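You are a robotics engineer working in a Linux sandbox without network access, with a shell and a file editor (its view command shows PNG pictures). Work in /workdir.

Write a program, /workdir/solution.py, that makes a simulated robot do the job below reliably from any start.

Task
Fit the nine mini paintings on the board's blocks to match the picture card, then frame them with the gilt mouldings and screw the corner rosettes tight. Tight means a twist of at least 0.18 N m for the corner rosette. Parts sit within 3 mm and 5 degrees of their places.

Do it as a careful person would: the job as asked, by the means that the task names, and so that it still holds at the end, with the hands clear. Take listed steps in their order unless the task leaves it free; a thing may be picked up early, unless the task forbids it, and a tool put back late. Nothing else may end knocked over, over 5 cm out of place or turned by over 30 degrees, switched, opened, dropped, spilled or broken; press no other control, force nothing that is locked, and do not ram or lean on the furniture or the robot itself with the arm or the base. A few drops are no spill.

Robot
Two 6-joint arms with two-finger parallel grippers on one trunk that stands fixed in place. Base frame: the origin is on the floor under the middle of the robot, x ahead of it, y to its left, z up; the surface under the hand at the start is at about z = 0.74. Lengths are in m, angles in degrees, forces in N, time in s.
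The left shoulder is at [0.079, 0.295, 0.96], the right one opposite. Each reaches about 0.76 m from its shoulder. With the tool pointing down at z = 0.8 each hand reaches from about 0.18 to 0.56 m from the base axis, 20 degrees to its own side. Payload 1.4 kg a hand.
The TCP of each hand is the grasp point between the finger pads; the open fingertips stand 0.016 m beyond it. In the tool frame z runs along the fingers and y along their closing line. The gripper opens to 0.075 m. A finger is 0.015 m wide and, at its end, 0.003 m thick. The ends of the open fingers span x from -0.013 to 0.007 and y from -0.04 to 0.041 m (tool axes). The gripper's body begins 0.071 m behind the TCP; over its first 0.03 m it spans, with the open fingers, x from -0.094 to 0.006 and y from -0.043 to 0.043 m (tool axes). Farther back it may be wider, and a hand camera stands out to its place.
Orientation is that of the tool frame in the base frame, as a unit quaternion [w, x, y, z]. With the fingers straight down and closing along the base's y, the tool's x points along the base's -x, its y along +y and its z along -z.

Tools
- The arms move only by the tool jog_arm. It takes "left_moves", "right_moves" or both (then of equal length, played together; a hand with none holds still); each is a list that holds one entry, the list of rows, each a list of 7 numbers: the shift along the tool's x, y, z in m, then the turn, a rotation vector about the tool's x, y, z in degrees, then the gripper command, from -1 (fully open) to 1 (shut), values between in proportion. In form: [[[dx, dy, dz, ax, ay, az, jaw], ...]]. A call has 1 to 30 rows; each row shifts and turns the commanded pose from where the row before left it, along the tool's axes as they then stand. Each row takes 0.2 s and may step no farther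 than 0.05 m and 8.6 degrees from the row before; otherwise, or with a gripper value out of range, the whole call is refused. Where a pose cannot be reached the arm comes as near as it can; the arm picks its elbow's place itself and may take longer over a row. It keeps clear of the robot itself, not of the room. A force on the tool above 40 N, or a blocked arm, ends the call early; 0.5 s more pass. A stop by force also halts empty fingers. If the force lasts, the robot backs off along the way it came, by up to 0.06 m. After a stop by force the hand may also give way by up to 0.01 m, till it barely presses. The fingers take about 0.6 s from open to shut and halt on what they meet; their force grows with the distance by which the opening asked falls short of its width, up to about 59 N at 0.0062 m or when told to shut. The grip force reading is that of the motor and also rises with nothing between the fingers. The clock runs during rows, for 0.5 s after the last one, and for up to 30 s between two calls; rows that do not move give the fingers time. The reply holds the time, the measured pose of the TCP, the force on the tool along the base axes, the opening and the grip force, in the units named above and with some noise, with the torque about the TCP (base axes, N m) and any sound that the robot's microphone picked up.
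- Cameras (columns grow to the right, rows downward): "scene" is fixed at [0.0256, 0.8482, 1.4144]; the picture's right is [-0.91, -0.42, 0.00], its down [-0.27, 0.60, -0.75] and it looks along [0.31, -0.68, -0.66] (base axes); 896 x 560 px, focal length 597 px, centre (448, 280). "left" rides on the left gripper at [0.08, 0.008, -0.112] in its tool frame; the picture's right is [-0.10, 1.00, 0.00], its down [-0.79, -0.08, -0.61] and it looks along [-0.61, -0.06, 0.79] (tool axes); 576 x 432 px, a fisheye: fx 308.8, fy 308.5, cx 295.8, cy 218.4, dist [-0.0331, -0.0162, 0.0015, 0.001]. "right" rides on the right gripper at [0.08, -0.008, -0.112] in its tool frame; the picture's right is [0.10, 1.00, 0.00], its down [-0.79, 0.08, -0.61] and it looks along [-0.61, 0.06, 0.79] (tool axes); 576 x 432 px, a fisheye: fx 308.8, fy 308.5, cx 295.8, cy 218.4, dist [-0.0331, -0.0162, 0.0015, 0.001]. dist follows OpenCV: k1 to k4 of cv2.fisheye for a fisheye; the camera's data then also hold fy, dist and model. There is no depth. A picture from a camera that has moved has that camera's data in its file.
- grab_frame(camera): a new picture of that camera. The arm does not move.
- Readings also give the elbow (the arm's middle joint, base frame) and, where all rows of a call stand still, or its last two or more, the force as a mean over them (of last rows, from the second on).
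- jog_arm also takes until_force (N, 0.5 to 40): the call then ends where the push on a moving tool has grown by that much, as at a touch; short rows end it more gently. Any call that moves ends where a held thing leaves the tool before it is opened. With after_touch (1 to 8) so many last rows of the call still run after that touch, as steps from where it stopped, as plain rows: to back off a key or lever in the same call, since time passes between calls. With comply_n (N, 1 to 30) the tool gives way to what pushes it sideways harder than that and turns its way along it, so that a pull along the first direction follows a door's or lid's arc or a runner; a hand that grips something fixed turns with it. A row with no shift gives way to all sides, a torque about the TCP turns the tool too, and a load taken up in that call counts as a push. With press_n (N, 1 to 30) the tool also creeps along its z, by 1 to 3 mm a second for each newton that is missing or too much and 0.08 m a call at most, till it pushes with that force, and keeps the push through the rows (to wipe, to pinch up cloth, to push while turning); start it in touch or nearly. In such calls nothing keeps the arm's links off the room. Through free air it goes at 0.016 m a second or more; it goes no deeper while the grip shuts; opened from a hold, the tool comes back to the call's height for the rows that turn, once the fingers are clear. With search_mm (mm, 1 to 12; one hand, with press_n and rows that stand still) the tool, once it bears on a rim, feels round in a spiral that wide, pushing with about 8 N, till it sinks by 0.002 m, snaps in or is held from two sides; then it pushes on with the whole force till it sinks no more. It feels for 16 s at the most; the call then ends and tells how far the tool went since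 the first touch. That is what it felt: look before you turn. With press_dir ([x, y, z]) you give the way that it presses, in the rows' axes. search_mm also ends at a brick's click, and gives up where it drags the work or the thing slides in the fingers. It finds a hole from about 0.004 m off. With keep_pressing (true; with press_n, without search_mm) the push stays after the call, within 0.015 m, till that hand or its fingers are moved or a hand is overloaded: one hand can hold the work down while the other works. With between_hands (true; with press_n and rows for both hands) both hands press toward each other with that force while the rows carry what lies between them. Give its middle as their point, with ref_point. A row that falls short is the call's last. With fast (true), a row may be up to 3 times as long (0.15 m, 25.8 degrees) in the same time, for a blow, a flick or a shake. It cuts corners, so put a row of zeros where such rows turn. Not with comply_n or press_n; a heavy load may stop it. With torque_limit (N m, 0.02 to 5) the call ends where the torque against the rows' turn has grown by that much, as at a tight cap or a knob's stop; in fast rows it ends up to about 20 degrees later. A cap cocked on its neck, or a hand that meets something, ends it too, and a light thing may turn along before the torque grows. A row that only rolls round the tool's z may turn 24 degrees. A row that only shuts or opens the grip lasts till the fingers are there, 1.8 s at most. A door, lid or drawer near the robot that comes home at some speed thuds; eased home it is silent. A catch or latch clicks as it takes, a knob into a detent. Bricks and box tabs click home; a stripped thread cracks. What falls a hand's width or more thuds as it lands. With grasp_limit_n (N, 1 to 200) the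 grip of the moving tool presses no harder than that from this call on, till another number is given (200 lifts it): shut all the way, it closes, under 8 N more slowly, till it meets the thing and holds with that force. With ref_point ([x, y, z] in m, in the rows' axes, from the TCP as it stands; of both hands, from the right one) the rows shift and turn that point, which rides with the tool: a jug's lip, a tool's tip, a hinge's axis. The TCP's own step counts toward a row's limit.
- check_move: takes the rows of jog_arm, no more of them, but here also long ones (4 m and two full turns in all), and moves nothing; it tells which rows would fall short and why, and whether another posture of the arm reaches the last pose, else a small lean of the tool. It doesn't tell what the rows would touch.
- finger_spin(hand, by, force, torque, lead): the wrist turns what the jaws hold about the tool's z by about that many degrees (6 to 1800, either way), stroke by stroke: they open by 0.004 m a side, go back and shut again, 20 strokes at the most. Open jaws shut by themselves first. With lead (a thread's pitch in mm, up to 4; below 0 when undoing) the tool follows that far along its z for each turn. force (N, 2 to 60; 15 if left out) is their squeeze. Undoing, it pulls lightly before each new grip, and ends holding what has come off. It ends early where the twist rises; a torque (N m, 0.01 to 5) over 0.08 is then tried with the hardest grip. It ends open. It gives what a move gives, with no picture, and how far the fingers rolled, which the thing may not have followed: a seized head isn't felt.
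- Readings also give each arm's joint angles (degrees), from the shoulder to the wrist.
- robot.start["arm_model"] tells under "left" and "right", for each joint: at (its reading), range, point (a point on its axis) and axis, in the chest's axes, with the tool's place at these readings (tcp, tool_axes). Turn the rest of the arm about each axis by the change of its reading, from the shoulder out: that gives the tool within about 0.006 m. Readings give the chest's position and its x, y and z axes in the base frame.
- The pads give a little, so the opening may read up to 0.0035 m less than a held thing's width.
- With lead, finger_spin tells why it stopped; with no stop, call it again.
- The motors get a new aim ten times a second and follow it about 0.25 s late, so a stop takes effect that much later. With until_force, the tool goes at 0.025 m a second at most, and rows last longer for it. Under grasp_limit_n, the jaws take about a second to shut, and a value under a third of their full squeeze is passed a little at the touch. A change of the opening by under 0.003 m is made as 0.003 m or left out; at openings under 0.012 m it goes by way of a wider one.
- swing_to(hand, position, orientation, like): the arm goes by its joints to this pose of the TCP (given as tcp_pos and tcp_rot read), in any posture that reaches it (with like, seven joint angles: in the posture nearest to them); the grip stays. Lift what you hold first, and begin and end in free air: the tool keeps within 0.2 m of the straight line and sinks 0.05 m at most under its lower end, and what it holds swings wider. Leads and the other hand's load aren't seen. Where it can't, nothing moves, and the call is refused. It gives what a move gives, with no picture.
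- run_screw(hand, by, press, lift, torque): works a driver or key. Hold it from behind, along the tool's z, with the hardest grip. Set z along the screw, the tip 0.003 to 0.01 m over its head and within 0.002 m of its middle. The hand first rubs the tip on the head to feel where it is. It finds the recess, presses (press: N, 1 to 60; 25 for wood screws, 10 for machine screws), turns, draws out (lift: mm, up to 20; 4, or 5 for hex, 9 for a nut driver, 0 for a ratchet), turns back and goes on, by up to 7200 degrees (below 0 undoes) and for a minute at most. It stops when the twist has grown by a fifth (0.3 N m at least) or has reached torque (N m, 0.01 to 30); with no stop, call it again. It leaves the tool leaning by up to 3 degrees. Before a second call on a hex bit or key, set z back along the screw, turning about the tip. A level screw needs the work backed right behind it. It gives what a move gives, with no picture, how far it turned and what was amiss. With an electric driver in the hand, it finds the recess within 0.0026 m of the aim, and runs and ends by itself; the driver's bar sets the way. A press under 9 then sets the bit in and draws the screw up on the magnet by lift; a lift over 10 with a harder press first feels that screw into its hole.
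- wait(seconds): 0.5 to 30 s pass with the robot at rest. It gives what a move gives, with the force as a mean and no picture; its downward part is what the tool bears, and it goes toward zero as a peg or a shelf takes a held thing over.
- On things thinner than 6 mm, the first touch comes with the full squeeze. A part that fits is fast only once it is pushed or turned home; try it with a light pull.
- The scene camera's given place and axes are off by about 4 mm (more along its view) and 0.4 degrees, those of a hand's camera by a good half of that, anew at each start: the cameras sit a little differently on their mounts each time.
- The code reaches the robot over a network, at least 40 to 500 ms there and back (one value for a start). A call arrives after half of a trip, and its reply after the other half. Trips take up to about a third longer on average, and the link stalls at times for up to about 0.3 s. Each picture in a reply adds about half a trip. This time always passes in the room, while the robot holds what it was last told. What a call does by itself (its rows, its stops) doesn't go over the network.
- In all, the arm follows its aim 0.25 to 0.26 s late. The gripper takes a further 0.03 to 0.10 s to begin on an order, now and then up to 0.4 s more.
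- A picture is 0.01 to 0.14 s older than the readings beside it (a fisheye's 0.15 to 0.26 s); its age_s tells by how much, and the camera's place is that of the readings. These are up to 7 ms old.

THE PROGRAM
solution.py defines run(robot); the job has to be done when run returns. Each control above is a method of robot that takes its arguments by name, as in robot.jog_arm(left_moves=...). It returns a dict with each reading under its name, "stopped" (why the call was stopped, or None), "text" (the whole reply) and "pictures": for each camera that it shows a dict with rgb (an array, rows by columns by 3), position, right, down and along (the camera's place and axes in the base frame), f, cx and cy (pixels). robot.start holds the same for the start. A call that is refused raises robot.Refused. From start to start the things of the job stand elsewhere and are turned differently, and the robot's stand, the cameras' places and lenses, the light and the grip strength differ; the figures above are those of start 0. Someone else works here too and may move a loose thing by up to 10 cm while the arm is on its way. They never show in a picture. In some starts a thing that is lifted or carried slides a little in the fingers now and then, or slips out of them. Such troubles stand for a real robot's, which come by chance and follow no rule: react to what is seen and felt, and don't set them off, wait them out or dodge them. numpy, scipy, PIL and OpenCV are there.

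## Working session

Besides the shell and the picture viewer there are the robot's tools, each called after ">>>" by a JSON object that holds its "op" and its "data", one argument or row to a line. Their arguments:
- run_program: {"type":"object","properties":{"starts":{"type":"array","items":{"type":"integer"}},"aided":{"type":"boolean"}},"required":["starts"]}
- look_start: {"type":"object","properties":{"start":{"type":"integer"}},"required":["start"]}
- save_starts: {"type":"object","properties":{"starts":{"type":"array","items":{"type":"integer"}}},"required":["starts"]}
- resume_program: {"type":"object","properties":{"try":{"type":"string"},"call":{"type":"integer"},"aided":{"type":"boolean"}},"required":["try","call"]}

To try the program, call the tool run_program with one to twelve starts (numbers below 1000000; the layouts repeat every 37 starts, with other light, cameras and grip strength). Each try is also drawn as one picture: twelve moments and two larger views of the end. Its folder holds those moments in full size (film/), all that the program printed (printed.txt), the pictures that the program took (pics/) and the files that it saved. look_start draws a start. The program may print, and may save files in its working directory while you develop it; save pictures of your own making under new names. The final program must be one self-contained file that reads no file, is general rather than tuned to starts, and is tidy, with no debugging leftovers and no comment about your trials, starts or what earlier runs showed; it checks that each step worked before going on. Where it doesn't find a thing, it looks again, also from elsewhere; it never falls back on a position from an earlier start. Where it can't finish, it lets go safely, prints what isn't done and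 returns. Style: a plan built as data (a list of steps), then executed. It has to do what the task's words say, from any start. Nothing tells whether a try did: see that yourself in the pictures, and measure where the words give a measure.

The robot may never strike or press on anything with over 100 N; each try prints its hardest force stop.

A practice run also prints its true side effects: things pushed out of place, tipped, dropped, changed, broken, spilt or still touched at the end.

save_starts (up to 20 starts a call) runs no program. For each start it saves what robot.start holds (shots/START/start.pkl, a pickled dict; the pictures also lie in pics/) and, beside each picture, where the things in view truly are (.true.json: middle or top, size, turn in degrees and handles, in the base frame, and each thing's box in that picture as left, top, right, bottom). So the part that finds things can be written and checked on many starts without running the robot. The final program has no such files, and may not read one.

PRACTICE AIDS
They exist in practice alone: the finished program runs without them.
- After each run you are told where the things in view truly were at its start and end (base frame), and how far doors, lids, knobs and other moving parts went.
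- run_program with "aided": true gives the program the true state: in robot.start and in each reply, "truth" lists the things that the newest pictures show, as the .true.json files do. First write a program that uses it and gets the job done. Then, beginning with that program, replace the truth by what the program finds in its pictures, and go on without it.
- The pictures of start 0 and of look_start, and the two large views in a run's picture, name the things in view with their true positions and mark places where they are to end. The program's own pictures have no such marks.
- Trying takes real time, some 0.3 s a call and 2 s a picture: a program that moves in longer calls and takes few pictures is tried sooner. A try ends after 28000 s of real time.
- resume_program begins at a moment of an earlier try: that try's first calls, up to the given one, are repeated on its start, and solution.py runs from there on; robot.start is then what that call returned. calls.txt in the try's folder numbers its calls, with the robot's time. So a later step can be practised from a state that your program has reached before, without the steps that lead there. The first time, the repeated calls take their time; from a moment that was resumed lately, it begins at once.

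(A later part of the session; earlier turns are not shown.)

View /workdir/start0/pics/000_scene.png

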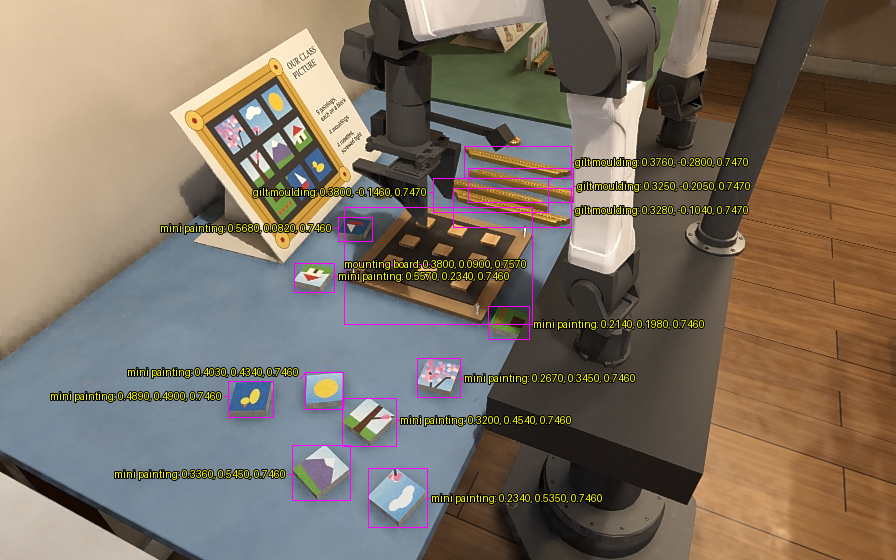

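```bash
cd /workdir; cat dev/t17.py dev/t18.py; sed -n 1,60p runs/018_start27/trace.txt | cut -c1-200
```

```text
from rv import *
print([j['range'] for j in START['arm_model']['left']['joints']] if 'joints' in START['arm_model']['left'] else START['arm_model']['left'])
np.set_printoptions(precision=2)
allr=[]
for d in sys.argv[1:]:
  A={n:Arm(Rb,n) for n in('left','right')};rows={n:[] for n in A};C=calls(d);ks=sorted(int(f[:-4]) for f in os.listdir(f'/workdir/runs/{d}/ck') if f.endswith('pkl'));ok=False
  for n,name,k,r in C:
    if name=='jog_arm' and ok:
        a=A['right' if 'right_moves' in k else 'left'];R=np.array(k[a.name+'_moves'][0]);T=a.tcp_at(a.aim);q0=a.joints.copy();a0=a.aim.copy()
        for x in R: T=T@motion(np.r_[x[:3],x[3:6]*DEG])
        a.aim=a.solve(T@TCP_TO_HAND,limit=0)[0];a.read(r)
        if r['stopped'] or any('reach' in x for x in r): a.aim=a.joints.copy()
        elif a.joints[2]>45*DEG and a.hand[2,3]>.768 and abs(a.force[2])<1.6: rows[a.name].append(np.r_[n,len(R),(a.joints-q0)/DEG,(a.aim-a.joints)/DEG,(a.aim-a0)/DEG,a.joints/DEG])
    if n in ks:
        ck=pickle.load(open(f'/workdir/runs/{d}/ck/{n}.pkl','rb'));ok=True
        for a,x in zip(A.values(),ck['arms']): a.aim=x['aim'].copy();a.joints=x.get('reading',x['joints']).copy()
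  for nm,R in rows.items():
    R=np.array(R)
    if len(R)<20: continue
    allr.append(R)
    for lab,lo,hi in(('small',.1,1),('big',1.5,999)):
        o=[]
        for j in range(6):
            dq=R[:,2+j];L=R[:,8+j];u=L[(dq>lo)&(dq<hi)];w=L[(dq<-lo)&(dq>-hi)];mad=lambda x:1.48*np.median(abs(x-np.median(x)))
            o.append('%5.2f±%4.2f(%.2f)'%((np.median(u)+np.median(w))/2,(np.median(u)-np.median(w))/2,(mad(u)+mad(w))/2) if min(len(u),len(w))>2 else ' '*16)
        print(d,nm[0],len(R),lab.ljust(5),' '.join(o))
pickle.dump(allr,open('../tmp/lags.pkl','wb'))
from rv import *
np.set_printoptions(precision=2)
a=Arm(Rb,'left')
for R in pickle.load(open('../tmp/lags.pkl','rb'))[::2]:
    dq,L,da,q=R[:,2:8],R[:,8:14],R[:,14:20],R[:,20:26]
    m=(abs(dq).max(1)<2.5)&(abs(L).max(1)<2)
    F=np.array([.08,.66,.33,.12,.21,.18]);mv=abs(dq)>.1;res=L-np.sign(dq)*F
    mm=m&mv[:,1:4].all(1);X=res[mm]-res[mm].mean(0);print(mm.sum(),X.std(0));print(np.corrcoef(X.T)[1:4,1:4])
    E=np.array([step_of(inv(a.hand_at(x*DEG))@a.hand_at((x+e*[0,1,1,1,0,0])*DEG)) for x,e in zip(q[mm],X)])/([MM]*3+[DEG]*3);print('cart',E.std(0))
    for j in range(6):
        k=np.flatnonzero(m[1:]&m[:-1]&mv[1:,j]&mv[:-1,j]&(np.diff(R[:,0])<=2));st=m&(abs(da[:,j])<.08)
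        print(j,'autocorr',round(np.corrcoef(res[k,j],res[k+1,j])[0,1],2),len(k),'same aim: dq std',dq[st,j].std().round(2),st.sum(),' slope res on da',np.polyfit(da[m&mv[:,j],j],L[m&mv[:,j],j],1))
ims=[]
R=np.vstack(pickle.load(open('../tmp/lags.pkl','rb'))[::2])
for j in range(6):
    im=np.full((400,400,3),255,np.uint8);cv2.line(im,(200,0),(200,400),(200,200,200));cv2.line(im,(0,200),(400,200),(200,200,200));cv2.line(im,(0,400),(400,0),(200,200,200))
    for r in R:
        if abs(r[2:8]).max()<2.5: cv2.circle(im,(int(200+100*(r[2+j]+r[8+j])),int(200-100*r[2+j])),2,(200,0,0) if r[1]<=2 else (0,0,200),-1)
    ims.append(im)
sheet(ims,'../tmp/a.png',3)
   0    0.0  ===== read the card and find the parts real 0 cpu 1
  31   41.8  get_to_know left (0.546 0.074 0.740 h-6 t0) True [ 0.   0.6  0.5  3.8  1.  -0.7 -0.  -0.  -1.2 -0.3 -0.6  1.1 -1.  -0.6  0.1  0.1 -0.2]
  62   88.8  get_to_know right (0.563 0.073 0.740 h-6 t0) True [ 0.1  0.7  0.7  0.1  2.   0.8 -0.   0.   3.7 -0.5 -0.8  1.7  1.9 -0.   0.   0.1  0.1]
  62   88.8  survey ['(0.643 0.362 0.739 h-34 t-0)', '(0.328 0.078 0.740 h154 t0)', '(0.435 0.473 0.740 h-124 t-0)', '(0.534 0.541 0.737 h-84 t-0)', '(0.339 0.465 0.742 h33 t-0)', '(0.551 0.450 0.739 
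  62   88.8  ===== bring the board within reach real 127 cpu 57
  62   88.8  take left painting 1 from (0.327 0.078 0.743 h-116 t10) to (0.323 0.267 0.743 h74 t10) final e0.2
  65  126.1    sight painting OK [-0.1  1.2  0.4  0.  -0.   0.8] n122 s0.98
  71  134.4   close_on [ 0.3  1.1  0.2 -0.  -0.  -0.1] gap 0.0489
  73  136.3   see_load [ -2.    0.1  -2.5  -7.7   8.3 -89.1] n86 s0.96
  73  136.3  lay_down (0.323 0.267 0.740 h-16 t0)
  75  140.6   see_load [ -2.1  -0.   -2.4  -8.    8.3 -89.2] n79 s0.95
  80  148.6  take right moulding 15 from (0.431 -0.129 0.743 h5 t10) to (0.417 -0.413 0.746 h-38 t10) final e0.3
  83  154.4    sight moulding OK [ 2.2  0.5 -0.6  0.  -0.1  0.1] n167 s0.96
  90  163.9   close_on [-4.4 -0.7 -0.7 -0.6  0.5  0.3] gap 0.0228
  92  165.8   see_load [  59.7    0.2  -15.6  -17.    -0.2 -179.1] n73 s0.94
  92  165.8  lay_down (0.460 -0.447 0.740 h142 t0)
  94  168.8   see_load [  60.3    0.1  -15.4  -16.3    0.1 -179.2] n66 s0.86
  99  177.3  slide_board (0.554 0.073 0.740 h-6 t0) (0.410 0.040 0.740 h-6 t0)
 108  191.8   close_on [-1.3  1.2  0.5  0.3  0.3 -0.1] gap 0.0285
 114  204.2  slide_board (0.415 0.044 0.741 h-5 t0)
 114  204.2  ===== fit painting 1 real 212 cpu 62
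 114  204.2  take left painting 0 from (0.645 0.361 0.743 h-34 t30) to (0.487 0.102 0.760 h-95 t30) final e1.0
 116  207.9    sight painting OK [13.3  3.4  1.   0.1 -0.  -0.5] n96 s0.77
 123  217.6   close_on [ 4.8 -0.3  3.3  0.  -0.3 -0.4] gap 0.0489
 125  219.3   see_load [-10.1  -2.4  -1.5  -0.8  30.4  -0.3] n79 s0.83
 127  222.3  see_load [-9.9 -1.6 -1.8 -3.8 30.  -2.8] n65 s0.70
 127  222.3  SETBACK Setback('the board is not where it was')
 127  222.3  ===== recover real 227 cpu 63
 130  226.6  lay_down (0.488 0.215 0.740 h-89 t0)
 132  228.5   see_load [-9.8 -0.1 -2.1 -0.3 30.2  0.1] n89 s0.99
 141  240.8  ===== fit painting 2 real 242 cpu 64
 141  240.8  take left painting 1 from (0.321 0.267 0.744 h-16 t10) to (0.481 0.037 0.760 h-95 t10) final e0.0
 143  243.3    sight painting OK [ 0.7  2.1  0.8 -0.1  0.1 -0.1] n121 s0.97
 150  252.8   close_on [ 5.3  2.3  0.8  0.5 -1.  -0.1] gap 0.0492
 152  254.7   see_load [-6.  -0.3 -3.2 -0.7 11.3  0.6] n69 s0.91
 154  257.9  see_load [-6.3 -0.  -5.2 -0.1  8.9  0.3] n94 s0.99
 154  257.9  see_work [-0.3  0.2 36.1  0.5 -2.3 -0.2] board [415.4  43.3 740.7  -5.4] n288 s0.92 F [-1.3  1.  -0.8]
 160  264.5  see_load [-6.2 -0.1 -5.2 -0.1  8.8  0.3] n93 s0.98
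 160  264.5  see_work [ 0.5  0.3 10.5 -0.1 -0.2  0. ] board [416.6  44.1 740.6  -5.2] n275 s0.90 F [-2.5  2.  -0.6]
 160  264.5  feel_home
 162  267.2   see_load [-6.1 -0.1 -5.4 -0.1  8.8  0.2] n93 s0.98
 162  267.2   see_work [ 0.2  0.4  0.5 -0.1  0.   0.3] board [415.8  43.  740.4  -5.4] n262 s0.89 F [ 1.  -0.2  3.6]
 166  271.9   sight painting OK [-0.4 -0.9  0.1  0.  -0.1 -0.3] n124 s0.99
 166  271.9  leave_fitted [-0.2 -0.5  0.6 -0.1 -0.  -0.1] n124 s0.99
 166  271.9  ===== fit painting 3 real 273 cpu 66
 166  271.9  take left painting 2 from (0.436 0.473 0.743 h-34 t20) to (0.478 -0.027 0.761 h-5 t20) final e0.2
 168  276.0    sight painting OK [-0.5 -1.6 -0.1  0.1 -0.  -0.1] n125 s1.00
 175  285.9   close_on [-0.6  0.5 -0.5  0.4 -0.   0.1] gap 0.0492
 177  287.9   see_load [ -1.3  -0.   -1.7 -16.   15.5 -89. ] n78 s1.00
 179  291.8  see_load [ -1.4   0.   -1.7 -16.   15.5 -89. ] n86 s1.00
 179  291.8  see_work [ 0.7  0.2 40.4  0.2 -0.3 -0. ] board [414.9  43.7 739.8  -5.2] n338 s1.00 F [-1.4  2.3  0.5]
 185  298.4  see_load [ -1.4   0.   -1.6 -15.8  15.4 -89. ] n86 s1.00
 185  298.4  see_work [-0.3  0.2 10.8  0.1  0.2  0.2] board [415.5  43.5 741.4  -5.2] n314 s0.99 F [-0.5  0.3 -0.2]
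 185  298.4  feel_home
 187  301.2   see_load [ -1.3   0.   -1.8 -15.9  15.4 -89. ] n86 s1.00
 187  301.2   see_work [-0.4 -0.   0.6 -0.   0.1 -0.1] board [415.4  44.1 740.3  -5.2] n305 s0.99 F [0.3 0.7 2.6]
 191  305.9   sight painting OK [ 0.  -0.1 -0.  -0.1 -0.3 -0.1] n125 s1.00
 191  305.9  leave_fitted [-0.4 -0.2  0.6 -0.1 -0.2 -0.1] n125 s1.00
 191  305.9  ===== fit painting 4 real 306 cpu 68
 191  305.9  take left painting 3 from (0.534 0.541 0.740 h-84 t0) to (0.422 0.110 0.761 h-95 t0) final e0.2
```

```bash
cd /workdir; grep -n "lay moulding" runs/018_start27/trace.txt | head; awk '/lay moulding 1/{c++} c>=1' runs/018_start27/trace.txt | head -70 | cut -c1-170; cat dev/t15.py | head -50
```

```text
204: 463  658.8  ===== lay moulding 1 real 690 cpu 97
232: 545  770.2  ===== lay moulding 2 real 807 cpu 105
273: 655  899.3  ===== lay moulding 3 real 980 cpu 115
293: 701  962.0  ===== lay moulding 4 real 1019 cpu 118
332: 795 1075.2  ===== lay moulding 1 real 1133 cpu 129
354: 847 1141.9  ===== lay moulding 2 real 1196 cpu 134
365: 876 1190.6  ===== lay moulding 3 real 1227 cpu 136
400: 957 1293.1  ===== lay moulding 4 real 1338 cpu 146
441:1061 1420.7  ===== lay moulding 1 real 1497 cpu 156
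487:1192 1581.2  ===== lay moulding 2 real 1694 cpu 167
 463  658.8  ===== lay moulding 1 real 690 cpu 97
 463  658.8  take right moulding 9 from (0.424 -0.338 0.747 h-3 t20) to (0.526 -0.020 0.760 h85 t20) final e0.6
 466  667.0    sight moulding OK [-0.9  0.4  1.3 -0.  -0.   0. ] n164 s0.94
 473  676.3   close_on [-2.3  0.6  0.5  0.3  0.2  0. ] gap 0.0231
 475  678.2   see_load [ 51.1  -0.5 -24.7  31.7  -0.7 176.3] n84 s0.89
 477  681.5  see_load [ 51.9  -0.  -25.5  32.2  -0.1 176.1] n83 s0.78
 477  681.5  see_work [-1.6 -2.7 42.3  0.6 -0.4 -0.3] board [418.5  45.5 741.9  -5.3] n992 s0.90 F [-3.3 -2.  -0.1]
 483  688.2  see_load [ 52.6  -0.4 -26.2  30.2   1.8 176.8] n79 s0.73
 483  688.2  see_work [-3.8  6.1 35.1  2.   2.   0.3] board [418.9  44.6 741.3  -5.3] n988 s0.89 F [-1.3 -0.5 -0.6]
 489  694.9  see_load [ 52.6  -0.4 -26.2  30.2   1.8 176.8] n74 s0.65
 489  694.9  see_work [ 4.5 -1.6 24.6  0.1 -0.1 -0.2] board [420.9  45.  741.4  -5.5] n913 s0.93 F [-1.5 -0.5 -0.1]
 495  701.3  see_load [ 52.9   0.3 -27.   30.5   1.  177.1] n88 s0.70
 495  701.3  see_work [ 9.3 -9.1 15.7 -2.2 -1.2  0.1] board [420.9  44.8 741.6  -5.4] n851 s0.93 F [ 0.5 -0.6  1.2]
 501  707.9  see_load [ 51.9   0.  -26.7  32.4   2.  176.8] n81 s0.66
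 501  707.9  see_work [ 3.3  0.  36.6  0.8 -0.5 -0.1] board [419.8  46.2 741.7  -5.3] n954 s0.88 F [-1.3 -0.1 -0.8]
 503  711.4  see_load [ 51.9   0.  -26.7  32.4   2.  176.8] n50 s0.39
 503  711.4  see_work [-0.4  0.  14.5 -0.   0.1 -0.1] board [419.7  43.6 740.7  -5.4] n884 s0.93 F [-0.9  0.2  4. ]
 510  719.7  see_load [ 51.9   0.  -26.7  32.4   2.  176.8] n48 s0.41
 510  719.7  see_work [ 3.6 -1.9 14.5 -0.9 -0.1 -0.1] board [420.   44.  742.2  -5.5] n894 s0.92 F [ 0.9  0.  -0.3]
 516  726.3  see_load [ 51.9   0.  -26.7  32.4   2.  176.8] n60 s0.44
 516  726.3  SETBACK Setback('the board is not where it was')
 516  726.3  ===== recover real 770 cpu 104
 523  735.3  lay_down (0.570 -0.122 0.740 h-175 t0)
 525  738.1   see_load [  57.1   -0.2  -32.7  -40.9   -3.5 -174.6] n104 s0.84
 530  746.1  ===== bring the board within reach real 788 cpu 104
 530  746.1  slide_board (0.420 0.044 0.742 h-5 t-0) (0.410 0.040 0.740 h-5 t0)
 539  762.5   close_on [ 0.5  1.   1.   0.  -0.  -0.2] gap 0.0492
 545  770.2  slide_board (0.415 0.045 0.742 h-5 t0)
 545  770.2  ===== lay moulding 2 real 807 cpu 105
 545  770.2  take right moulding 11 from (0.382 -0.260 0.749 h-2 t30) to (0.373 0.164 0.760 h-5 t30) final e1.4
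 548  778.4    sight moulding OK [ 2.2 -2.3 -0.4  0.  -0.1  0.2] n163 s0.94
 555  787.8   close_on [-1.7  0.8  0.5  0.3  0.3 -0.1] gap 0.0228
 557  789.8   see_load [ 45.1  -0.4 -32.2  -0.4  30.1  -0.1] n105 s0.90
 559  793.3  see_load [ 44.2  -0.7 -30.4  -0.6  31.    0.3] n102 s0.88
 559  793.3  see_work [-5.6  0.5 46.   0.1  0.6  0.3] board [417.   43.7 738.8  -5.4] n948 s0.93 F [-1.3 -1.  -0.7]
 565  800.2  see_load [ 44.1  -0.7 -30.3  -0.3  30.9   0.2] n96 s0.83
 565  800.2  see_work [-1.3  3.5 21.5 -0.3  0.1 -0.2] board [418.   43.4 739.7  -5.6] n815 s0.90 F [-1.3 -3.4 -0.1]
 571  806.6  see_load [ 43.5  -0.8 -29.3  -0.1  31.3   0.3] n94 s0.82
 571  806.6  see_work [-1.1  5.5 24.9  0.2  0.3 -0.2] board [418.2  43.6 739.1  -5.5] n837 s0.90 F [-0.1 -1.  -0.8]
 577  813.0  see_load [ 44.1  -0.8 -29.9  -0.5  31.    0.3] n97 s0.84
 577  813.0  see_work [ 0.4  5.5 22.8 -0.4 -0.1 -0.2] board [417.6  44.9 739.8  -5.4] n822 s0.90 F [ 0.8  0.2 -0.4]
 579  815.8  see_load [ 44.1  -0.6 -30.1   0.4  30.9   0.1] n96 s0.83
 579  815.8  see_work [ 1.2  7.2  4.4  0.9 -0.4  0.1] board [417.   44.1 739.7  -5.3] n663 s0.87 F [ 0.5  1.3 -0.7]
 586  823.6  see_load [ 50.1  -0.8 -37.6  -0.6  34.7   0.8] n95 s0.82
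 586  823.6  see_work [ 6.1  0.5 15.7 -2.   4.2  0.6] board [418.1  43.9 739.6  -5.4] n801 s0.89 F [0.3 0.9 1. ]
 592  830.0  see_load [ 50.9  -0.8 -38.6  -1.   34.8   0.9] n96 s0.83
 592  830.0  see_work [ 1.4  5.6 24.  -0.6  0.2  0. ] board [416.8  43.6 738.6  -5.3] n803 s0.87 F [-1.1 -0.4 -0.9]
 598  836.2  see_load [ 50.7  -0.7 -38.4  -0.8  35.1   0.9] n95 s0.83
 598  836.2  see_work [-2.5  6.4 24.4  0.   0.3  0.2] board [417.9  42.6 738.8  -5.4] n795 s0.86 F [ 0.5  1.  -0.7]
 604  842.4  see_load [ 51.   -0.6 -38.8  -0.9  34.7   0.8] n96 s0.83
 604  842.4  see_work [-0.2  6.2 30.2  0.  -0.5 -0.2] board [417.9  42.2 738.8  -5.5] n831 s0.88 F [ 0. -1.  0.]
 606  845.5  see_load [ 55.1  -2.1 -44.    0.9  43.4   1.7] n92 s0.78
 606  845.5  see_work [ 6.5  6.1 18.2  1.8  8.   1.9] board [417.6  42.1 737.5  -5.5] n783 s0.86 F [-1.6 -0.9  5.3]
 613  853.8  see_load [ 55.1  -2.1 -44.    0.9  43.4   1.7] n21 s0.21
 613  853.8  see_work [ 3.7  7.5 32.8  1.2 -0.9 -0.3] board [416.   43.3 737.3  -5.3] n665 s0.88 F [ 0.  -1.   6.2]
 619  860.0  see_load [ 55.1  -2.1 -44.    0.9  43.4   1.7] n5 s0.04
 619  860.0  see_work [ 5.5  4.8 26.7  0.3  0.6 -1.7] board [416.2  46.3 737.7  -3.8] n454 s0.64 F [2.4 2.3 6.9]
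 625  866.4  see_load [ 55.1  -2.1 -44.    0.9  43.4   1.7] n8 s0.07
 625  866.4  see_work [ 0.2  6.6 27.5  0.4 -0.4 -0.2] board [415.8  45.6 737.9  -4. ] n452 s0.64 F [ 1.8 -0.1  5.5]
 627  869.5  see_load [ 55.1  -2.1 -44.    0.9  43.4   1.7] n4 s0.03
 627  869.5  SETBACK Setback('the board is not where it was')
 627  869.5  ===== recover real 943 cpu 115
 634  878.2  SETBACK Refused('it found no way there; nothing moved')
 634  878.2  ===== recover real 958 cpu 115
 641  885.4  SETBACK Refused('it found no way there; nothing moved')
 641  885.4  ===== recover real 969 cpu 115
 648  892.5  SETBACK Refused('it found no way there; nothing moved')
 648  892.5  ===== recover real 974 cpu 115
 655  899.3  SETBACK Refused('it found no way there; nothing moved')
 655  899.3  ===== lay moulding 3 real 980 cpu 115
from rv import *
O=pickle.load(open('../tmp/bl.pkl','rb'));rows=[]
for a,b in zip(O,O[1:]):
    if a['d']!=b['d'] or b['n']-a['n']>6 or abs(a['q']-b['q']).max()>3*DEG or min(a['sup'],b['sup'])<.85 or max(abs(a['hist'][-1][3][2]),abs(b['hist'][-1][3][2]))>1.5: continue
    e=step_of(inv(a['B'])@b['B']);dq=-np.linalg.solve(b['J'],e)
    H=np.array([h[1] for h in b['hist']]+[b['q']]);H0=np.array([h[1] for h in a['hist']]+[a['q']])
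    rows.append((a,b,e,dq,H0,H))
def play(H,w):
    s=np.zeros(6)
    for x in np.diff(H,axis=0): s=np.clip(s+x,-w,w)
    return s
print(len(rows));E=np.array([r[2] for r in rows])/([MM]*3+[DEG]*3);print('rms',np.sqrt((E**2).mean(0)))
D=np.array([r[3] for r in rows])/DEG;print('dq rms',np.sqrt((D**2).mean(0)))
for w in (.02,.05,.1,.15,.2,.3,.5):
    S=np.array([play(r[5],w*DEG)-play(r[4],w*DEG) for r in rows])/DEG
    print(w,'slope',(S*D).sum(0)/(S*S).sum(0),'corr',[round(np.corrcoef(S[:,i],D[:,i])[0,1],2) for i in range(6)])
for r,d in list(zip(rows,D))[:25]: print(r[1]['n'],(r[1]['q']-r[0]['q'])/DEG,d)
np.set_printoptions(precision=3)
for d in('018_start2','018_start27',None):
    R=[r for r in rows if d in(None,r[0]['d'])]
    W=[inv(np.linalg.cholesky(r[0]['cov']+r[1]['cov']+np.diag([.1*MM]*3+[.02*DEG]*3)**2)) for r in R]
    raw=lambda w:np.array([r[2]-r[1]['J']@(play(r[5],abs(w)*DEG)-play(r[4],abs(w)*DEG)) for r in R])
    res=lambda w:np.concatenate([Wk@e for Wk,e in zip(W,raw(w))])
    s=least_squares(res,np.full(6,.1),loss='soft_l1',diff_step=.05);print(d,len(R),abs(s.x),'mad',np.median(abs(raw(0*s.x)),0)/([MM]*3+[DEG]*3),np.median(abs(raw(s.x)),0)/([MM]*3+[DEG]*3))
```

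```bash
cd /workdir; for d in 018_start27 018_start2; do echo $d; awk '/lay moulding 1/{c++} c>=1' runs/$d/trace.txt | grep -E "see_work|leave_fitted|sight moulding|=====" | grep -v recover | awk '{ if ($0 ~ /see_work/) { s=$0; gsub(/[\[\]]/," ",s); split(s,a," "); if (a[6]<6) print } else if ($0 ~ /leave_fitted/ || $0 ~ /=====/) print }' | cut -c1-150 | head -40; done; ls runs/016_start1 runs/015_start22 runs/007_start0 runs/008_start0 runs/009_start0| head -60
```

```text
018_start27
 463  658.8  ===== lay moulding 1 real 690 cpu 97
 530  746.1  ===== bring the board within reach real 788 cpu 104
 545  770.2  ===== lay moulding 2 real 807 cpu 105
 579  815.8  see_work [ 1.2  7.2  4.4  0.9 -0.4  0.1] board [417.   44.1 739.7  -5.3] n663 s0.87 F [ 0.5  1.3 -0.7]
 655  899.3  ===== lay moulding 3 real 980 cpu 115
 701  962.0  ===== lay moulding 4 real 1019 cpu 118
 795 1075.2  ===== lay moulding 1 real 1133 cpu 129
 833 1124.3  see_work [ 1.2  3.9  2.  -0.2  0.  -0.3] board [418.9  43.5 740.7  -5.1] n785 s0.87 F [-0.5  1.   0.1]
 835 1127.0  see_work [ 0.9  2.9  1.7  0.6 -0.3 -0.2] board [417.7  42.5 741.6  -5.2] n766 s0.86 F [ 1.5 -0.6  0.3]
 847 1141.9  ===== lay moulding 2 real 1196 cpu 134
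 876 1190.6  ===== lay moulding 3 real 1227 cpu 136
 942 1273.4  see_work [-0.7  4.   5.7 -0.2  0.1  0. ] board [416.4  42.  739.1  -5.5] n830 s0.90 F [-1.1  0.3  1.7]
 957 1293.1  ===== lay moulding 4 real 1338 cpu 146
1061 1420.7  ===== lay moulding 1 real 1497 cpu 156
1170 1551.0  ===== bring the board within reach real 1665 cpu 166
1192 1581.2  ===== lay moulding 2 real 1694 cpu 167
1274 1689.9  ===== lay moulding 3 real 1810 cpu 175
1293 1715.8  see_work [-2.   5.6  3.9 -0.3  0.5 -0.4] board [414.8  42.9 738.9  -5.4] n857 s0.93 F [0.6 0.1 1.9]
1295 1718.5  see_work [-2.   4.8  2.   0.3 -0.1 -0.3] board [414.4  44.2 739.3  -5.4] n831 s0.91 F [ 0.1 -2.2  1.4]
1307 1733.2  ===== lay moulding 4 real 1870 cpu 178
1401 1854.1  ===== lay moulding 1 real 2046 cpu 187
1504 1988.7  ===== lay moulding 2 real 2228 cpu 201
1570 2069.7  ===== lay moulding 3 real 2354 cpu 209
1660 2180.4  ===== lay moulding 4 real 2551 cpu 217
1669 2190.3  ===== lay moulding 1 real 2572 cpu 217
1678 2199.8  ===== lay moulding 2 real 2592 cpu 217
1687 2209.2  ===== lay moulding 3 real 2613 cpu 218
1696 2218.7  ===== lay moulding 4 real 2633 cpu 218
1705 2228.1  ===== lay moulding 1 real 2653 cpu 218
1714 2237.5  ===== lay moulding 2 real 2674 cpu 218
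1723 2247.0  ===== lay moulding 3 real 2694 cpu 218
1732 2256.4  ===== lay moulding 4 real 2713 cpu 218
1741 2265.9  ===== lay moulding 1 real 2732 cpu 218
1750 2275.4  ===== lay moulding 2 real 2750 cpu 219
1759 2284.8  ===== lay moulding 3 real 2770 cpu 219
1768 2294.3  ===== lay moulding 4 real 2790 cpu 219
1777 2303.7  ===== lay moulding 1 real 2809 cpu 219
1786 2313.2  ===== lay moulding 2 real 2829 cpu 219
1795 2322.6  ===== lay moulding 3 real 2848 cpu 219
1804 2332.1  ===== lay moulding 4 real 2868 cpu 220
018_start2
 686  941.4  ===== lay moulding 1 real 1180 cpu 118
 789 1056.8  ===== lay moulding 2 real 1301 cpu 130
 890 1172.3  ===== lay moulding 3 real 1441 cpu 141
 932 1227.0  ===== lay moulding 4 real 1483 cpu 148
 971 1275.8  ===== lay moulding 1 real 1519 cpu 154
1011 1324.4  ===== lay moulding 2 real 1556 cpu 157
1047 1367.6  ===== lay moulding 3 real 1589 cpu 159
1083 1412.7  ===== lay moulding 4 real 1624 cpu 161
1122 1459.7  ===== lay moulding 1 real 1655 cpu 164
1162 1508.4  ===== lay moulding 2 real 1687 cpu 166
1200 1555.7  ===== lay moulding 3 real 1718 cpu 169
1237 1599.8  ===== lay moulding 4 real 1746 cpu 171
1275 1643.7  ===== lay moulding 1 real 1776 cpu 174
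1315 1690.5  ===== lay moulding 2 real 1810 cpu 176
1353 1735.4  ===== lay moulding 3 real 1849 cpu 178
1386 1776.4  ===== lay moulding 4 real 1884 cpu 181
1425 1826.1  ===== lay moulding 1 real 1925 cpu 183
1465 1873.7  ===== lay moulding 2 real 1968 cpu 186
1505 1920.5  ===== lay moulding 3 real 2007 cpu 189
1545 1968.0  ===== lay moulding 4 real 2046 cpu 192
1585 2015.9  ===== lay moulding 1 real 2088 cpu 194
1625 2066.8  ===== lay moulding 2 real 2131 cpu 197
1664 2114.8  ===== lay moulding 3 real 2173 cpu 201
1703 2166.0  ===== lay moulding 4 real 2217 cpu 204
1742 2213.0  ===== lay moulding 1 real 2261 cpu 207
1782 2263.6  ===== lay moulding 2 real 2308 cpu 210
1821 2311.7  ===== lay moulding 3 real 2354 cpu 213
1855 2351.2  ===== lay moulding 4 real 2387 cpu 216
1891 2397.1  ===== lay moulding 1 real 2428 cpu 219
1930 2442.1  ===== lay moulding 2 real 2466 cpu 222
1970 2490.3  ===== lay moulding 3 real 2512 cpu 225
2008 2534.5  ===== lay moulding 4 real 2552 cpu 228
2048 2581.9  ===== clear the hands real 2591 cpu 230
2048 2581.9  ===== clear the hands real 2591 cpu 230
runs/007_start0:
calls.txt
film
film.png
log.pkl
pics
printed.txt
solution.py

runs/008_start0:
calls.txt
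film
film.png
log.pkl
pics
printed.txt
solution.py

runs/009_start0:
calls.txt
film
film.png
log.pkl
pics
printed.txt
solution.py

runs/015_start22:
calls.txt
film
film.png
log.pkl
pics
printed.txt
solution.py

runs/016_start1:
calls.txt
ck_37.pkl
film
film.png
log.pkl
pics
printed.txt
solution.py
```

```bash
cd /workdir; cat dev/ctl.py dev/ctl2.py | cut -c1-220; cat runs/013_start1/printed.txt | head -30 | cut -c1-200;  cat runs/014_start1/printed.txt | head -30 | cut -c1-200; head -c 1500 runs/013_start1/solution.py
```

```text
import sys; sys.path.insert(0,'/workdir/dev')
from lab import *
load(globals())
def trace(d):
    L=readlog(d)
    class Rb: start=L[0][2]
    out={}
    for n in('left','right'):
        a=Arm(Rb,n);C=a.tcp_at(a.joints);o=[]
        for name,k,r,t in L[1:]:
            if name=='jog_arm':
                q0=a.joints.copy();a.read(r)
                if n+'_moves' in k:
                    A=[]
                    for row in k[n+'_moves'][0]: C=C@motion(np.array(row[:6])*([1]*3+[DEG]*3));A.append(a.solve(C@TCP_TO_HAND)[0])
                    o.append((q0/DEG,np.array(A)/DEG,a.joints/DEG,r['clock']))
        out[n]=o
    return out
if __name__=='__main__':
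    o=trace(sys.argv[1])[sys.argv[2]]
    pa=o[0][1][-1]
    for q0,A,q,t in o[int(sys.argv[3]):int(sys.argv[4])]:
        print('%3d'%len(A),'daim',np.clip(A[-1]-pa,-9,9),'dq',np.clip(q-q0,-9,9),'lag',A[-1]-q);pa=A[-1]
from ctl import *
L=readlog(sys.argv[1])
class Rb: start=L[0][2]
a=Arm(Rb,'left');C=a.tcp_at(a.joints);ref=None
for name,k,r,t in L[1:]:
    a.read(r)
    for row in k.get('left_moves',[[]])[0]: C=C@motion(np.array(row[:6])*([1]*3+[DEG]*3))
    A=a.solve(C@TCP_TO_HAND)[0]
    if ref is None: ref=a.solve(upright(.38,.12,.83,-20*DEG)@turn(Y,-10*DEG))[0]
    print(name[0],len(k.get('left_moves',[[]])[0]),((A-ref)/DEG)[:2],(a.joints-ref)/DEG,((place_of(a.hand)-place_of(a.hand_at(ref)))*1e3).round(1))
import sys; sys.path.insert(0,'/workdir/dev')
from lab import *
load(globals())
def H(x,y,z,h,t): return upright(x,y,z,h*DEG)@turn(Y,-t*DEG)
def run(robot):
    R=Rec(robot);t0=time.time()
    try:
        a=Arm(R,'left');G=H(.38,.12,.83,-20,10);a.go(G);q=a.solve(G)[0]
        a.send(np.array([q]*2))
        for i in range(6): a.send(np.array([q]))
        for i in range(4): a.read(R.wait(seconds=1))
        for i in range(3): a.send(np.array([q]*10))
        for s in list(range(1,13))+list(range(11,-13,-1))+list(range(-11,1)): a.send(np.array([q+s*FRICTION_LAG/4]))
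        for k in range(6):
            a.send(np.array([q+FRICTION_LAG*A*(-1)**i for i,A in enumerate(np.repeat(np.linspace(2,.2,10),1))]+[q]))
        for k in range(6):
            a.send(np.array([q+FRICTION_LAG*A*(-1)**(i//2) for i,A in enumerate(np.repeat(np.linspace(1.6,.4,10),2))]+[q]))
    finally:
        R.save()
```

```bash
cd /workdir/dev; python ctl2.py 014_start1 | cut -c1-150
```

```text
j 4 [-0.19  0.24] [ 0.   -0.43  1.04 -0.24 -0.03 -0.01] [-4.   2.3 -1.5]
j 2 [-0.06 -0.44] [ 0.03 -0.49  1.13 -0.36 -0.05 -0.11] [-3.8  2.4 -1.6]
j 1 [-0.06 -0.44] [ 0.01 -0.44  1.11 -0.35 -0.04 -0.12] [-3.9  2.2 -1.7]
j 1 [-0.06 -0.44] [ 0.01 -0.46  1.11 -0.34 -0.04 -0.12] [-3.9  2.2 -1.7]
j 1 [-0.06 -0.44] [ 0.01 -0.43  1.07 -0.31 -0.04 -0.12] [-3.8  2.2 -1.6]
j 1 [-0.06 -0.44] [-0.   -0.43  1.06 -0.31 -0.03 -0.12] [-3.8  2.1 -1.6]
j 1 [-0.06 -0.44] [-0.   -0.43  1.06 -0.31 -0.03 -0.12] [-3.8  2.1 -1.6]
j 1 [-0.06 -0.44] [-0.   -0.43  1.06 -0.31 -0.03 -0.12] [-3.8  2.1 -1.6]
j 1 [-0.06 -0.44] [-0.   -0.43  1.06 -0.31 -0.03 -0.12] [-3.8  2.1 -1.6]
j 1 [-0.05 -0.44] [ 0.   -0.42  1.05 -0.32 -0.04 -0.12] [-3.8  2.1 -1.6]
j 1 [-0.06 -0.44] [-0.01 -0.43  1.05 -0.32 -0.03 -0.12] [-3.7  2.  -1.6]
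j 1 [-0.05 -0.44] [-0.01 -0.43  1.05 -0.32 -0.03 -0.12] [-3.7  2.  -1.6]
j 1 [-0.06 -0.44] [-0.01 -0.43  1.05 -0.32 -0.03 -0.12] [-3.7  2.  -1.6]
j 1 [-0.05 -0.44] [-0.03 -0.43  1.05 -0.32 -0.06 -0.12] [-3.8  2.  -1.6]
j 1 [-0.06 -0.44] [-0.04 -0.44  1.05 -0.34 -0.06 -0.13] [-3.7  1.9 -1.5]
j 1 [-0.05 -0.44] [-0.04 -0.44  1.05 -0.34 -0.06 -0.13] [-3.7  1.9 -1.5]
j 1 [-0.06 -0.44] [-0.04 -0.47  1.08 -0.35 -0.06 -0.13] [-3.8  1.9 -1.5]
j 1 [ 0.04 -0.44] [-0.04 -0.47  1.08 -0.35 -0.06 -0.13] [-3.8  1.9 -1.5]
j 1 [-0.06 -0.44] [-0.04 -0.48  1.07 -0.34 -0.06 -0.13] [-3.8  1.9 -1.4]
j 1 [ 0.04 -0.44] [ 0.02 -0.48  1.07 -0.35 -0.05 -0.11] [-3.6  2.2 -1.4]
j 1 [-0.06 -0.44] [-0.   -0.48  1.07 -0.35 -0.04 -0.12] [-3.6  2.  -1.4]
j 1 [ 0.04 -0.44] [ 0.03 -0.48  1.06 -0.35 -0.05 -0.11] [-3.5  2.2 -1.4]
j 1 [-0.06 -0.44] [-0.05 -0.45  1.04 -0.34 -0.06 -0.13] [-3.6  1.8 -1.4]
j 1 [ 0.04 -0.44] [-0.01 -0.44  1.03 -0.34 -0.04 -0.12] [-3.5  1.9 -1.4]
j 1 [ 0.04 -0.44] [-0.01 -0.44  1.03 -0.34 -0.04 -0.12] [-3.5  1.9 -1.4]
j 1 [ 0.14 -0.44] [-0.   -0.53  1.06 -0.32 -0.04 -0.12] [-3.6  2.  -1. ]
j 1 [ 0.24 -0.44] [ 0.13 -0.48  1.   -0.33 -0.05 -0.12] [-2.9  2.6 -1.1]
j 1 [ 0.34 -0.44] [ 0.19 -0.48  0.99 -0.34 -0.03 -0.03] [-2.6  3.  -1.1]
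j 1 [ 0.44 -0.44] [ 0.21 -0.47  0.99 -0.34 -0.04 -0.03] [-2.6  3.  -1.1]
j 1 [ 0.54 -0.44] [ 0.27 -0.45  0.85 -0.11 -0.02 -0.22] [-2.6  3.2 -0.7]
j 1 [ 0.64 -0.44] [ 0.33 -0.47  0.89 -0.14 -0.04 -0.19] [-2.4  3.7 -0.7]
j 1 [ 0.74 -0.44] [ 0.46 -0.43  0.9  -0.15 -0.05 -0.19] [-2.1  4.5 -0.9]
j 1 [ 0.34 -0.44] [ 0.37 -0.46  0.85 -0.09 -0.05 -0.22] [-2.3  4.  -0.6]
j 1 [-0.06 -0.44] [ 0.18 -0.47  0.86 -0.01 -0.02 -0.14] [-3.3  3.  -0.6]
j 1 [ 0.04 -0.44] [ 0.17 -0.46  0.85 -0.02 -0.02 -0.15] [-3.2  3.  -0.6]
j 1 [ 0.14 -0.44] [ 0.19 -0.46  0.84 -0.02 -0.02 -0.14] [-3.1  3.  -0.6]
j 1 [ 0.24 -0.44] [ 0.23 -0.39  0.67  0.06 -0.03 -0.06] [-2.5  3.1 -0.3]
j 1 [ 0.34 -0.44] [ 0.29 -0.42  0.67 -0.13 -0.02 -0.11] [-1.5  2.9 -0.1]
j 1 [ 0.44 -0.44] [ 0.3  -0.43  0.66 -0.12 -0.02 -0.1 ] [-1.4  3.  -0. ]
j 1 [ 0.54 -0.44] [ 0.43 -0.47  0.7  -0.15 -0.03 -0.1 ] [-1.   3.7  0. ]
j 1 [ 0.64 -0.44] [ 0.45 -0.47  0.7  -0.15 -0.03 -0.02] [-0.9  3.9  0. ]
j 1 [ 0.74 -0.44] [ 0.45 -0.44  0.65 -0.11 -0.07 -0.29] [-0.9  3.7  0. ]
j 1 [ 0.34 -0.44] [ 0.31 -0.4   0.65 -0.15 -0.03 -0.31] [-1.3  2.8 -0.2]
j 1 [-0.06 -0.44] [ 0.16 -0.42  0.63 -0.15 -0.03 -0.25] [-1.6  2.  -0. ]
j 1 [-0.06  0.16] [-0.04 -0.41  0.67 -0.24 -0.05 -0.23] [-2.1  0.8 -0.2]
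j 1 [-0.06  0.26] [-0.05 -0.39  0.67 -0.25 -0.05 -0.23] [-2.1  0.8 -0.3]
j 1 [-0.06  0.36] [-0.05 -0.31  0.67 -0.34 -0.05 -0.24] [-2.   0.7 -0.8]
j 1 [-0.06  0.46] [ 0.02  0.36  0.55  0.06 -0.02 -0.23] [-4.   2.2 -4.3]
j 1 [-0.06  0.56] [ 0.04  0.36  0.55  0.06 -0.02 -0.22] [-3.9  2.4 -4.3]
j 1 [-0.06  0.66] [ 0.02  0.36  0.55  0.06 -0.02 -0.23] [-4.   2.2 -4.3]
j 1 [-0.06  0.76] [-0.03  0.37  0.56 -0.02 -0.03 -0.24] [-3.9  1.9 -4.4]
j 1 [-0.06  0.86] [-0.03  0.37  0.56 -0.02 -0.03 -0.24] [-3.9  1.9 -4.4]
j 1 [-0.06  0.96] [-0.    0.37  0.7  -0.27 -0.02 -0.24] [-3.6  1.8 -5. ]
j 1 [-0.06  1.06] [-0.    0.39  0.7  -0.28 -0.02 -0.24] [-3.6  1.8 -5.1]
j 1 [-0.06 -1.44] [ 0.07 -0.64  0.73 -0.24 -0.03 -0.24] [-1.6  1.3  1. ]
j 1 [-0.06  0.16] [ 0.11 -0.47  0.83 -0.45  0.06 -0.23] [-1.7  1.3 -0.4]
j 1 [-0.06  0.26] [-0.03 -0.31  0.83 -0.34 -0.04 -0.35] [-2.8  1.2 -1.4]
j 1 [-0.06  0.36] [-0.03 -0.25  0.82 -0.34 -0.03 -0.35] [-2.9  1.2 -1.8]
j 1 [-0.06  0.46] [-0.02 -0.26  0.82 -0.33 -0.04 -0.34] [-2.8  1.3 -1.7]
j 1 [-0.06  0.56] [ 0.06  0.07  0.81 -0.17 -0.05 -0.21] [-3.8  2.6 -3.6]
j 1 [-0.06  0.66] [-0.06  0.11  0.81 -0.19 -0.05 -0.32] [-4.2  1.8 -3.9]
j 1 [-0.06  0.76] [-0.26  0.32  0.78 -0.11 -0.24 -0.34] [-5.1  1.5 -5. ]
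j 1 [-0.06  0.86] [-0.23  0.25  0.84 -0.22 -0.18 -0.33] [-4.9  1.4 -4.9]
j 1 [-0.06  0.96] [-0.19  0.39  0.78 -0.23 -0.17 -0.32] [-4.7  1.5 -5.4]
j 1 [-0.06  1.06] [-0.1   0.7   0.78 -0.24 -0.02 -0.34] [-5.2  1.9 -7.3]
j 1 [-0.06 -1.44] [-0.16 -0.52  0.83 -0.34 -0.15 -0.34] [-2.6  0.5 -0.1]
```

```bash
cd /workdir/dev; python ctl2.py 013_start1 | cut -c1-150 | awk 'NR<3 || NR>12'; head -c 1500 ../runs/014_start1/solution.py
```

```text
j 4 [-0.19  0.24] [-0.1  -0.75  1.43 -0.65  0.04 -0.01] [-4.3  1.5 -1.1]
j 2 [-0.06 -0.44] [-0.   -0.8   1.44 -0.67  0.07 -0.02] [-3.9  1.9 -0.9]
j 10 [-0.06 -0.44] [-0.03 -0.73  1.27 -0.61  0.08 -0.03] [-3.4  1.4 -0.6]
j 10 [-0.06 -0.44] [-0.03 -0.74  1.25 -0.61  0.08 -0.03] [-3.3  1.3 -0.6]
j 10 [-0.06 -0.44] [-0.03 -0.73  1.24 -0.62  0.08 -0.03] [-3.3  1.3 -0.5]
j 1 [-0.03 -0.27] [-0.1  -0.72  1.21 -0.38 -0.02 -0.01] [-4.1  1.6 -0.5]
j 1 [ 0.01 -0.1 ] [ 0.1  -0.62  1.22 -0.36  0.18  0.08] [-4.1  2.4 -1.1]
j 1 [0.04 0.07] [ 0.05 -0.62  1.24 -0.45  0.15 -0.  ] [-4.   2.  -1.2]
j 1 [0.07 0.24] [-0.03 -0.14  1.24 -0.23  0.14  0.  ] [-6.1  2.6 -4. ]
j 1 [0.1  0.41] [ 0.04 -0.12  1.25 -0.24  0.16  0.05] [-5.9  3.1 -4.2]
j 1 [0.14 0.58] [ 0.07  0.07  1.33 -0.15  0.18  0.2 ] [-7.   3.9 -5.6]
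j 1 [0.17 0.75] [0.08 0.45 1.3  0.43 0.37 0.19] [-10.2   5.   -7.6]
j 1 [0.2  0.92] [0.1  0.41 1.42 0.22 0.36 0.17] [-9.9  5.  -7.9]
j 1 [0.23 1.09] [-0.01  0.45  2.14 -0.11  0.38  0.37] [-13.1   6.2 -10.9]
j 1 [0.27 1.26] [ 0.1   0.49  2.13 -0.07  0.38  0.37] [-13.    6.9 -11.1]
j 1 [0.3  1.43] [0.2  0.81 2.17 0.16 0.75 0.71] [-15.    7.6 -13. ]
j 1 [0.33 1.6 ] [0.2  0.88 2.15 0.17 0.77 0.67] [-15.1   7.6 -13.3]
j 1 [0.3  1.43] [0.25 0.98 2.14 0.17 0.77 0.69] [-15.1   7.9 -13.8]
j 1 [0.27 1.26] [0.2  0.94 2.13 0.13 0.74 0.67] [-14.9   7.6 -13.6]
j 1 [0.23 1.09] [0.21 0.97 2.06 0.37 0.75 0.68] [-15.5   8.  -13.4]
j 1 [0.2  0.92] [0.19 0.89 1.94 0.35 0.56 0.67] [-14.3   7.8 -12.6]
j 1 [0.17 0.75] [0.14 0.89 1.5  0.41 0.64 0.69] [-12.3   6.1 -11. ]
j 1 [0.14 0.58] [0.1  0.92 1.45 0.34 0.57 0.58] [-11.8   5.8 -11. ]
j 1 [0.1  0.41] [0.24 0.85 1.44 0.16 0.64 0.38] [-10.7   5.6 -10.5]
j 1 [0.07 0.24] [0.22 0.89 1.37 0.18 0.65 0.37] [-10.5   5.4 -10.5]
j 1 [0.04 0.07] [ 0.1   0.86  1.35 -0.03  0.37  0.31] [ -9.5   4.9 -10.3]
j 1 [ 0.01 -0.1 ] [0.03 0.79 1.05 0.13 0.44 0.29] [-8.5  3.6 -8.8]
j 1 [-0.03 -0.27] [0.08 0.65 1.01 0.11 0.07 0.31] [-7.2  4.6 -7.8]
j 1 [-0.06 -0.44] [ 0.1   0.5   0.98 -0.11  0.14  0.  ] [-6.   3.5 -6.8]
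j 1 [-0.09 -0.61] [ 0.06  0.12  0.84 -0.56  0.07  0.07] [-2.6  1.7 -4.1]
j 1 [-0.12 -0.78] [ 0.01  0.09  0.67 -0.33  0.08 -0.01] [-2.7  1.3 -3.2]
j 1 [-0.16 -0.95] [-0.08 -0.06  0.48 -0.3  -0.28 -0.1 ] [-1.2  1.  -1.6]
j 1 [-0.19 -1.12] [-0.02 -0.28  0.08 -0.42 -0.11 -0.05] [ 1.9 -0.8  1.4]
j 1 [-0.22 -1.29] [-0.08 -0.4   0.06 -0.54 -0.2  -0.09] [ 2.6 -1.4  2.2]
j 1 [-0.25 -1.46] [-0.04 -0.46  0.06 -0.63 -0.23 -0.44] [ 3.2 -1.6  2.5]
j 1 [-0.29 -1.63] [-0.16 -0.72  0.06 -0.81 -0.49 -0.41] [ 4.4 -2.2  4.2]
j 1 [-0.32 -1.8 ] [-0.12 -0.73  0.02 -0.76 -0.44 -0.41] [ 4.5 -2.2  4.4]
j 1 [-0.35 -1.97] [-0.24 -0.72 -0.25 -0.75 -0.71 -0.4 ] [ 6.  -2.9  5.4]
j 1 [-0.38 -2.14] [-0.12 -0.95 -0.35 -0.83 -0.54 -0.33] [ 7.4 -3.4  7.3]
j 1 [-0.42 -2.31] [-0.19 -1.48 -0.43 -1.17 -0.92 -0.71] [10.5 -4.6 11. ]
j 1 [-0.45 -2.48] [-0.31 -1.59 -0.51 -1.1  -0.91 -0.71] [10.4 -5.5 12. ]
j 1 [-0.42 -2.31] [-0.19 -1.59 -0.55 -1.05 -0.84 -0.71] [10.7 -5.  12.2]
j 1 [-0.38 -2.14] [-0.22 -1.65 -0.48 -0.93 -0.93 -0.72] [10.  -4.5 12.2]
j 1 [-0.35 -1.97] [-0.35 -1.7  -0.28 -0.99 -0.95 -0.72] [ 8.8 -4.7 11.7]
j 1 [-0.32 -1.8 ] [-0.32 -1.64 -0.29 -0.96 -0.95 -0.72] [ 8.7 -4.5 11.3]
j 1 [-0.29 -1.63] [-0.25 -1.59 -0.29 -0.61 -0.83 -0.74] [ 7.4 -3.6 11. ]
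j 1 [-0.25 -1.46] [-0.22 -1.63 -0.07 -0.77 -0.84 -0.74] [ 6.9 -3.1 10.3]
j 1 [-0.22 -1.29] [-0.14 -1.65 -0.04 -0.62 -0.73 -0.33] [ 6.4 -2.2 10.3]
j 1 [-0.19 -1.12] [-0.14 -1.59  0.22 -0.66 -0.72 -0.34] [ 5.1 -1.5  8.8]
j 1 [-0.16 -0.95] [-0.17 -1.17  0.24 -0.25 -0.45 -0.32] [ 2.  -1.   6.1]
j 1 [-0.12 -0.78] [-0.16 -1.18  0.26 -0.26 -0.46 -0.31] [ 2.  -0.9  6.2]
j 1 [-0.09 -0.61] [-0.14 -1.2   0.37 -0.21 -0.45 -0.31] [ 1.3 -0.4  5.8]
j 1 [-0.06 -0.44] [-0.17 -1.08  0.53 -0.36 -0.06 -0.12] [ 0.1 -1.2  4.4]
j 11 [-0.06 -0.44] [ 0.   -0.29  1.04 -0.27  0.05  0.09] [-4.2  2.3 -2.4]
j 11 [-0.06 -0.44] [-0.12 -0.48  0.95 -0.37  0.05  0.08] [-3.3  0.8 -0.9]
j 11 [-0.06 -0.44] [-0.06 -0.22  0.56 -0.13 -0.13 -0.13] [-2.2  1.1 -0.9]
j 11 [-0.06 -0.44] [-0.18 -0.09  0.76 -0.26 -0.05  0.  ] [-3.5  0.8 -2.5]
j 11 [-0.06 -0.44] [-0.01  0.07  0.52 -0.27  0.11 -0.03] [-2.2  0.7 -2.5]
j 11 [-0.06 -0.44] [ 0.03 -0.24  0.24  0.16 -0.07 -0.  ] [-1.3  1.2  0.5]
j 21 [-0.06 -0.44] [ 0.01 -0.42  0.46 -0.14 -0.05 -0.11] [-1.1  0.8  0.7]
j 21 [-0.06 -0.44] [ 0.03 -0.06  0.53 -0.14  0.04 -0.04] [-2.3  1.3 -1.8]
j 21 [-0.06 -0.44] [-0.07  0.07  0.21 -0.17 -0.04 -0.1 ] [-0.9 -0.  -1.3]
j 21 [-0.06 -0.44] [ 0.03 -0.01  0.55 -0.13  0.05  0.06] [-2.5  1.5 -2.1]
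j 21 [-0.06 -0.44] [ 0.06 -0.11  0.44 -0.14 -0.06 -0.03] [-1.5  1.4 -1.1]
j 21 [-0.06 -0.44] [-0.15 -0.1   0.14  0.04 -0.05 -0.2 ] [-1.3 -0.4  0. ]
import sys; sys.path.insert(0,'/workdir/dev')
from lab import *
load(globals())
def H(x,y,z,h,t): return upright(x,y,z,h*DEG)@turn(Y,-t*DEG)
def run(robot):
    R=Rec(robot);t0=time.time()
    try:
        a=Arm(R,'left');G=H(.38,.12,.83,-20,10);a.go(G);q=a.solve(G)[0]
        a.send(np.array([q]*2));e=np.eye(6)*DEG
        for i in range(6): a.send(np.array([q+e[0]*1e-4*(i%2)]))
        for i in range(8): a.send(np.array([q+e[0]*1e-2*(i%2)]))
        for i in range(8): a.send(np.array([q+e[0]*1e-1*(i%2)]))
        for k in range(2):
            for s in (1,2,3,4,5,6,7,8,4,0): a.send(np.array([q+e[0]*.1*s]))
        for k in range(2):
            for s in (6,7,8,9,10,11,12,13,14,15,-10): a.send(np.array([q+e[1]*.1*s]))
    finally:
        R.save()
```

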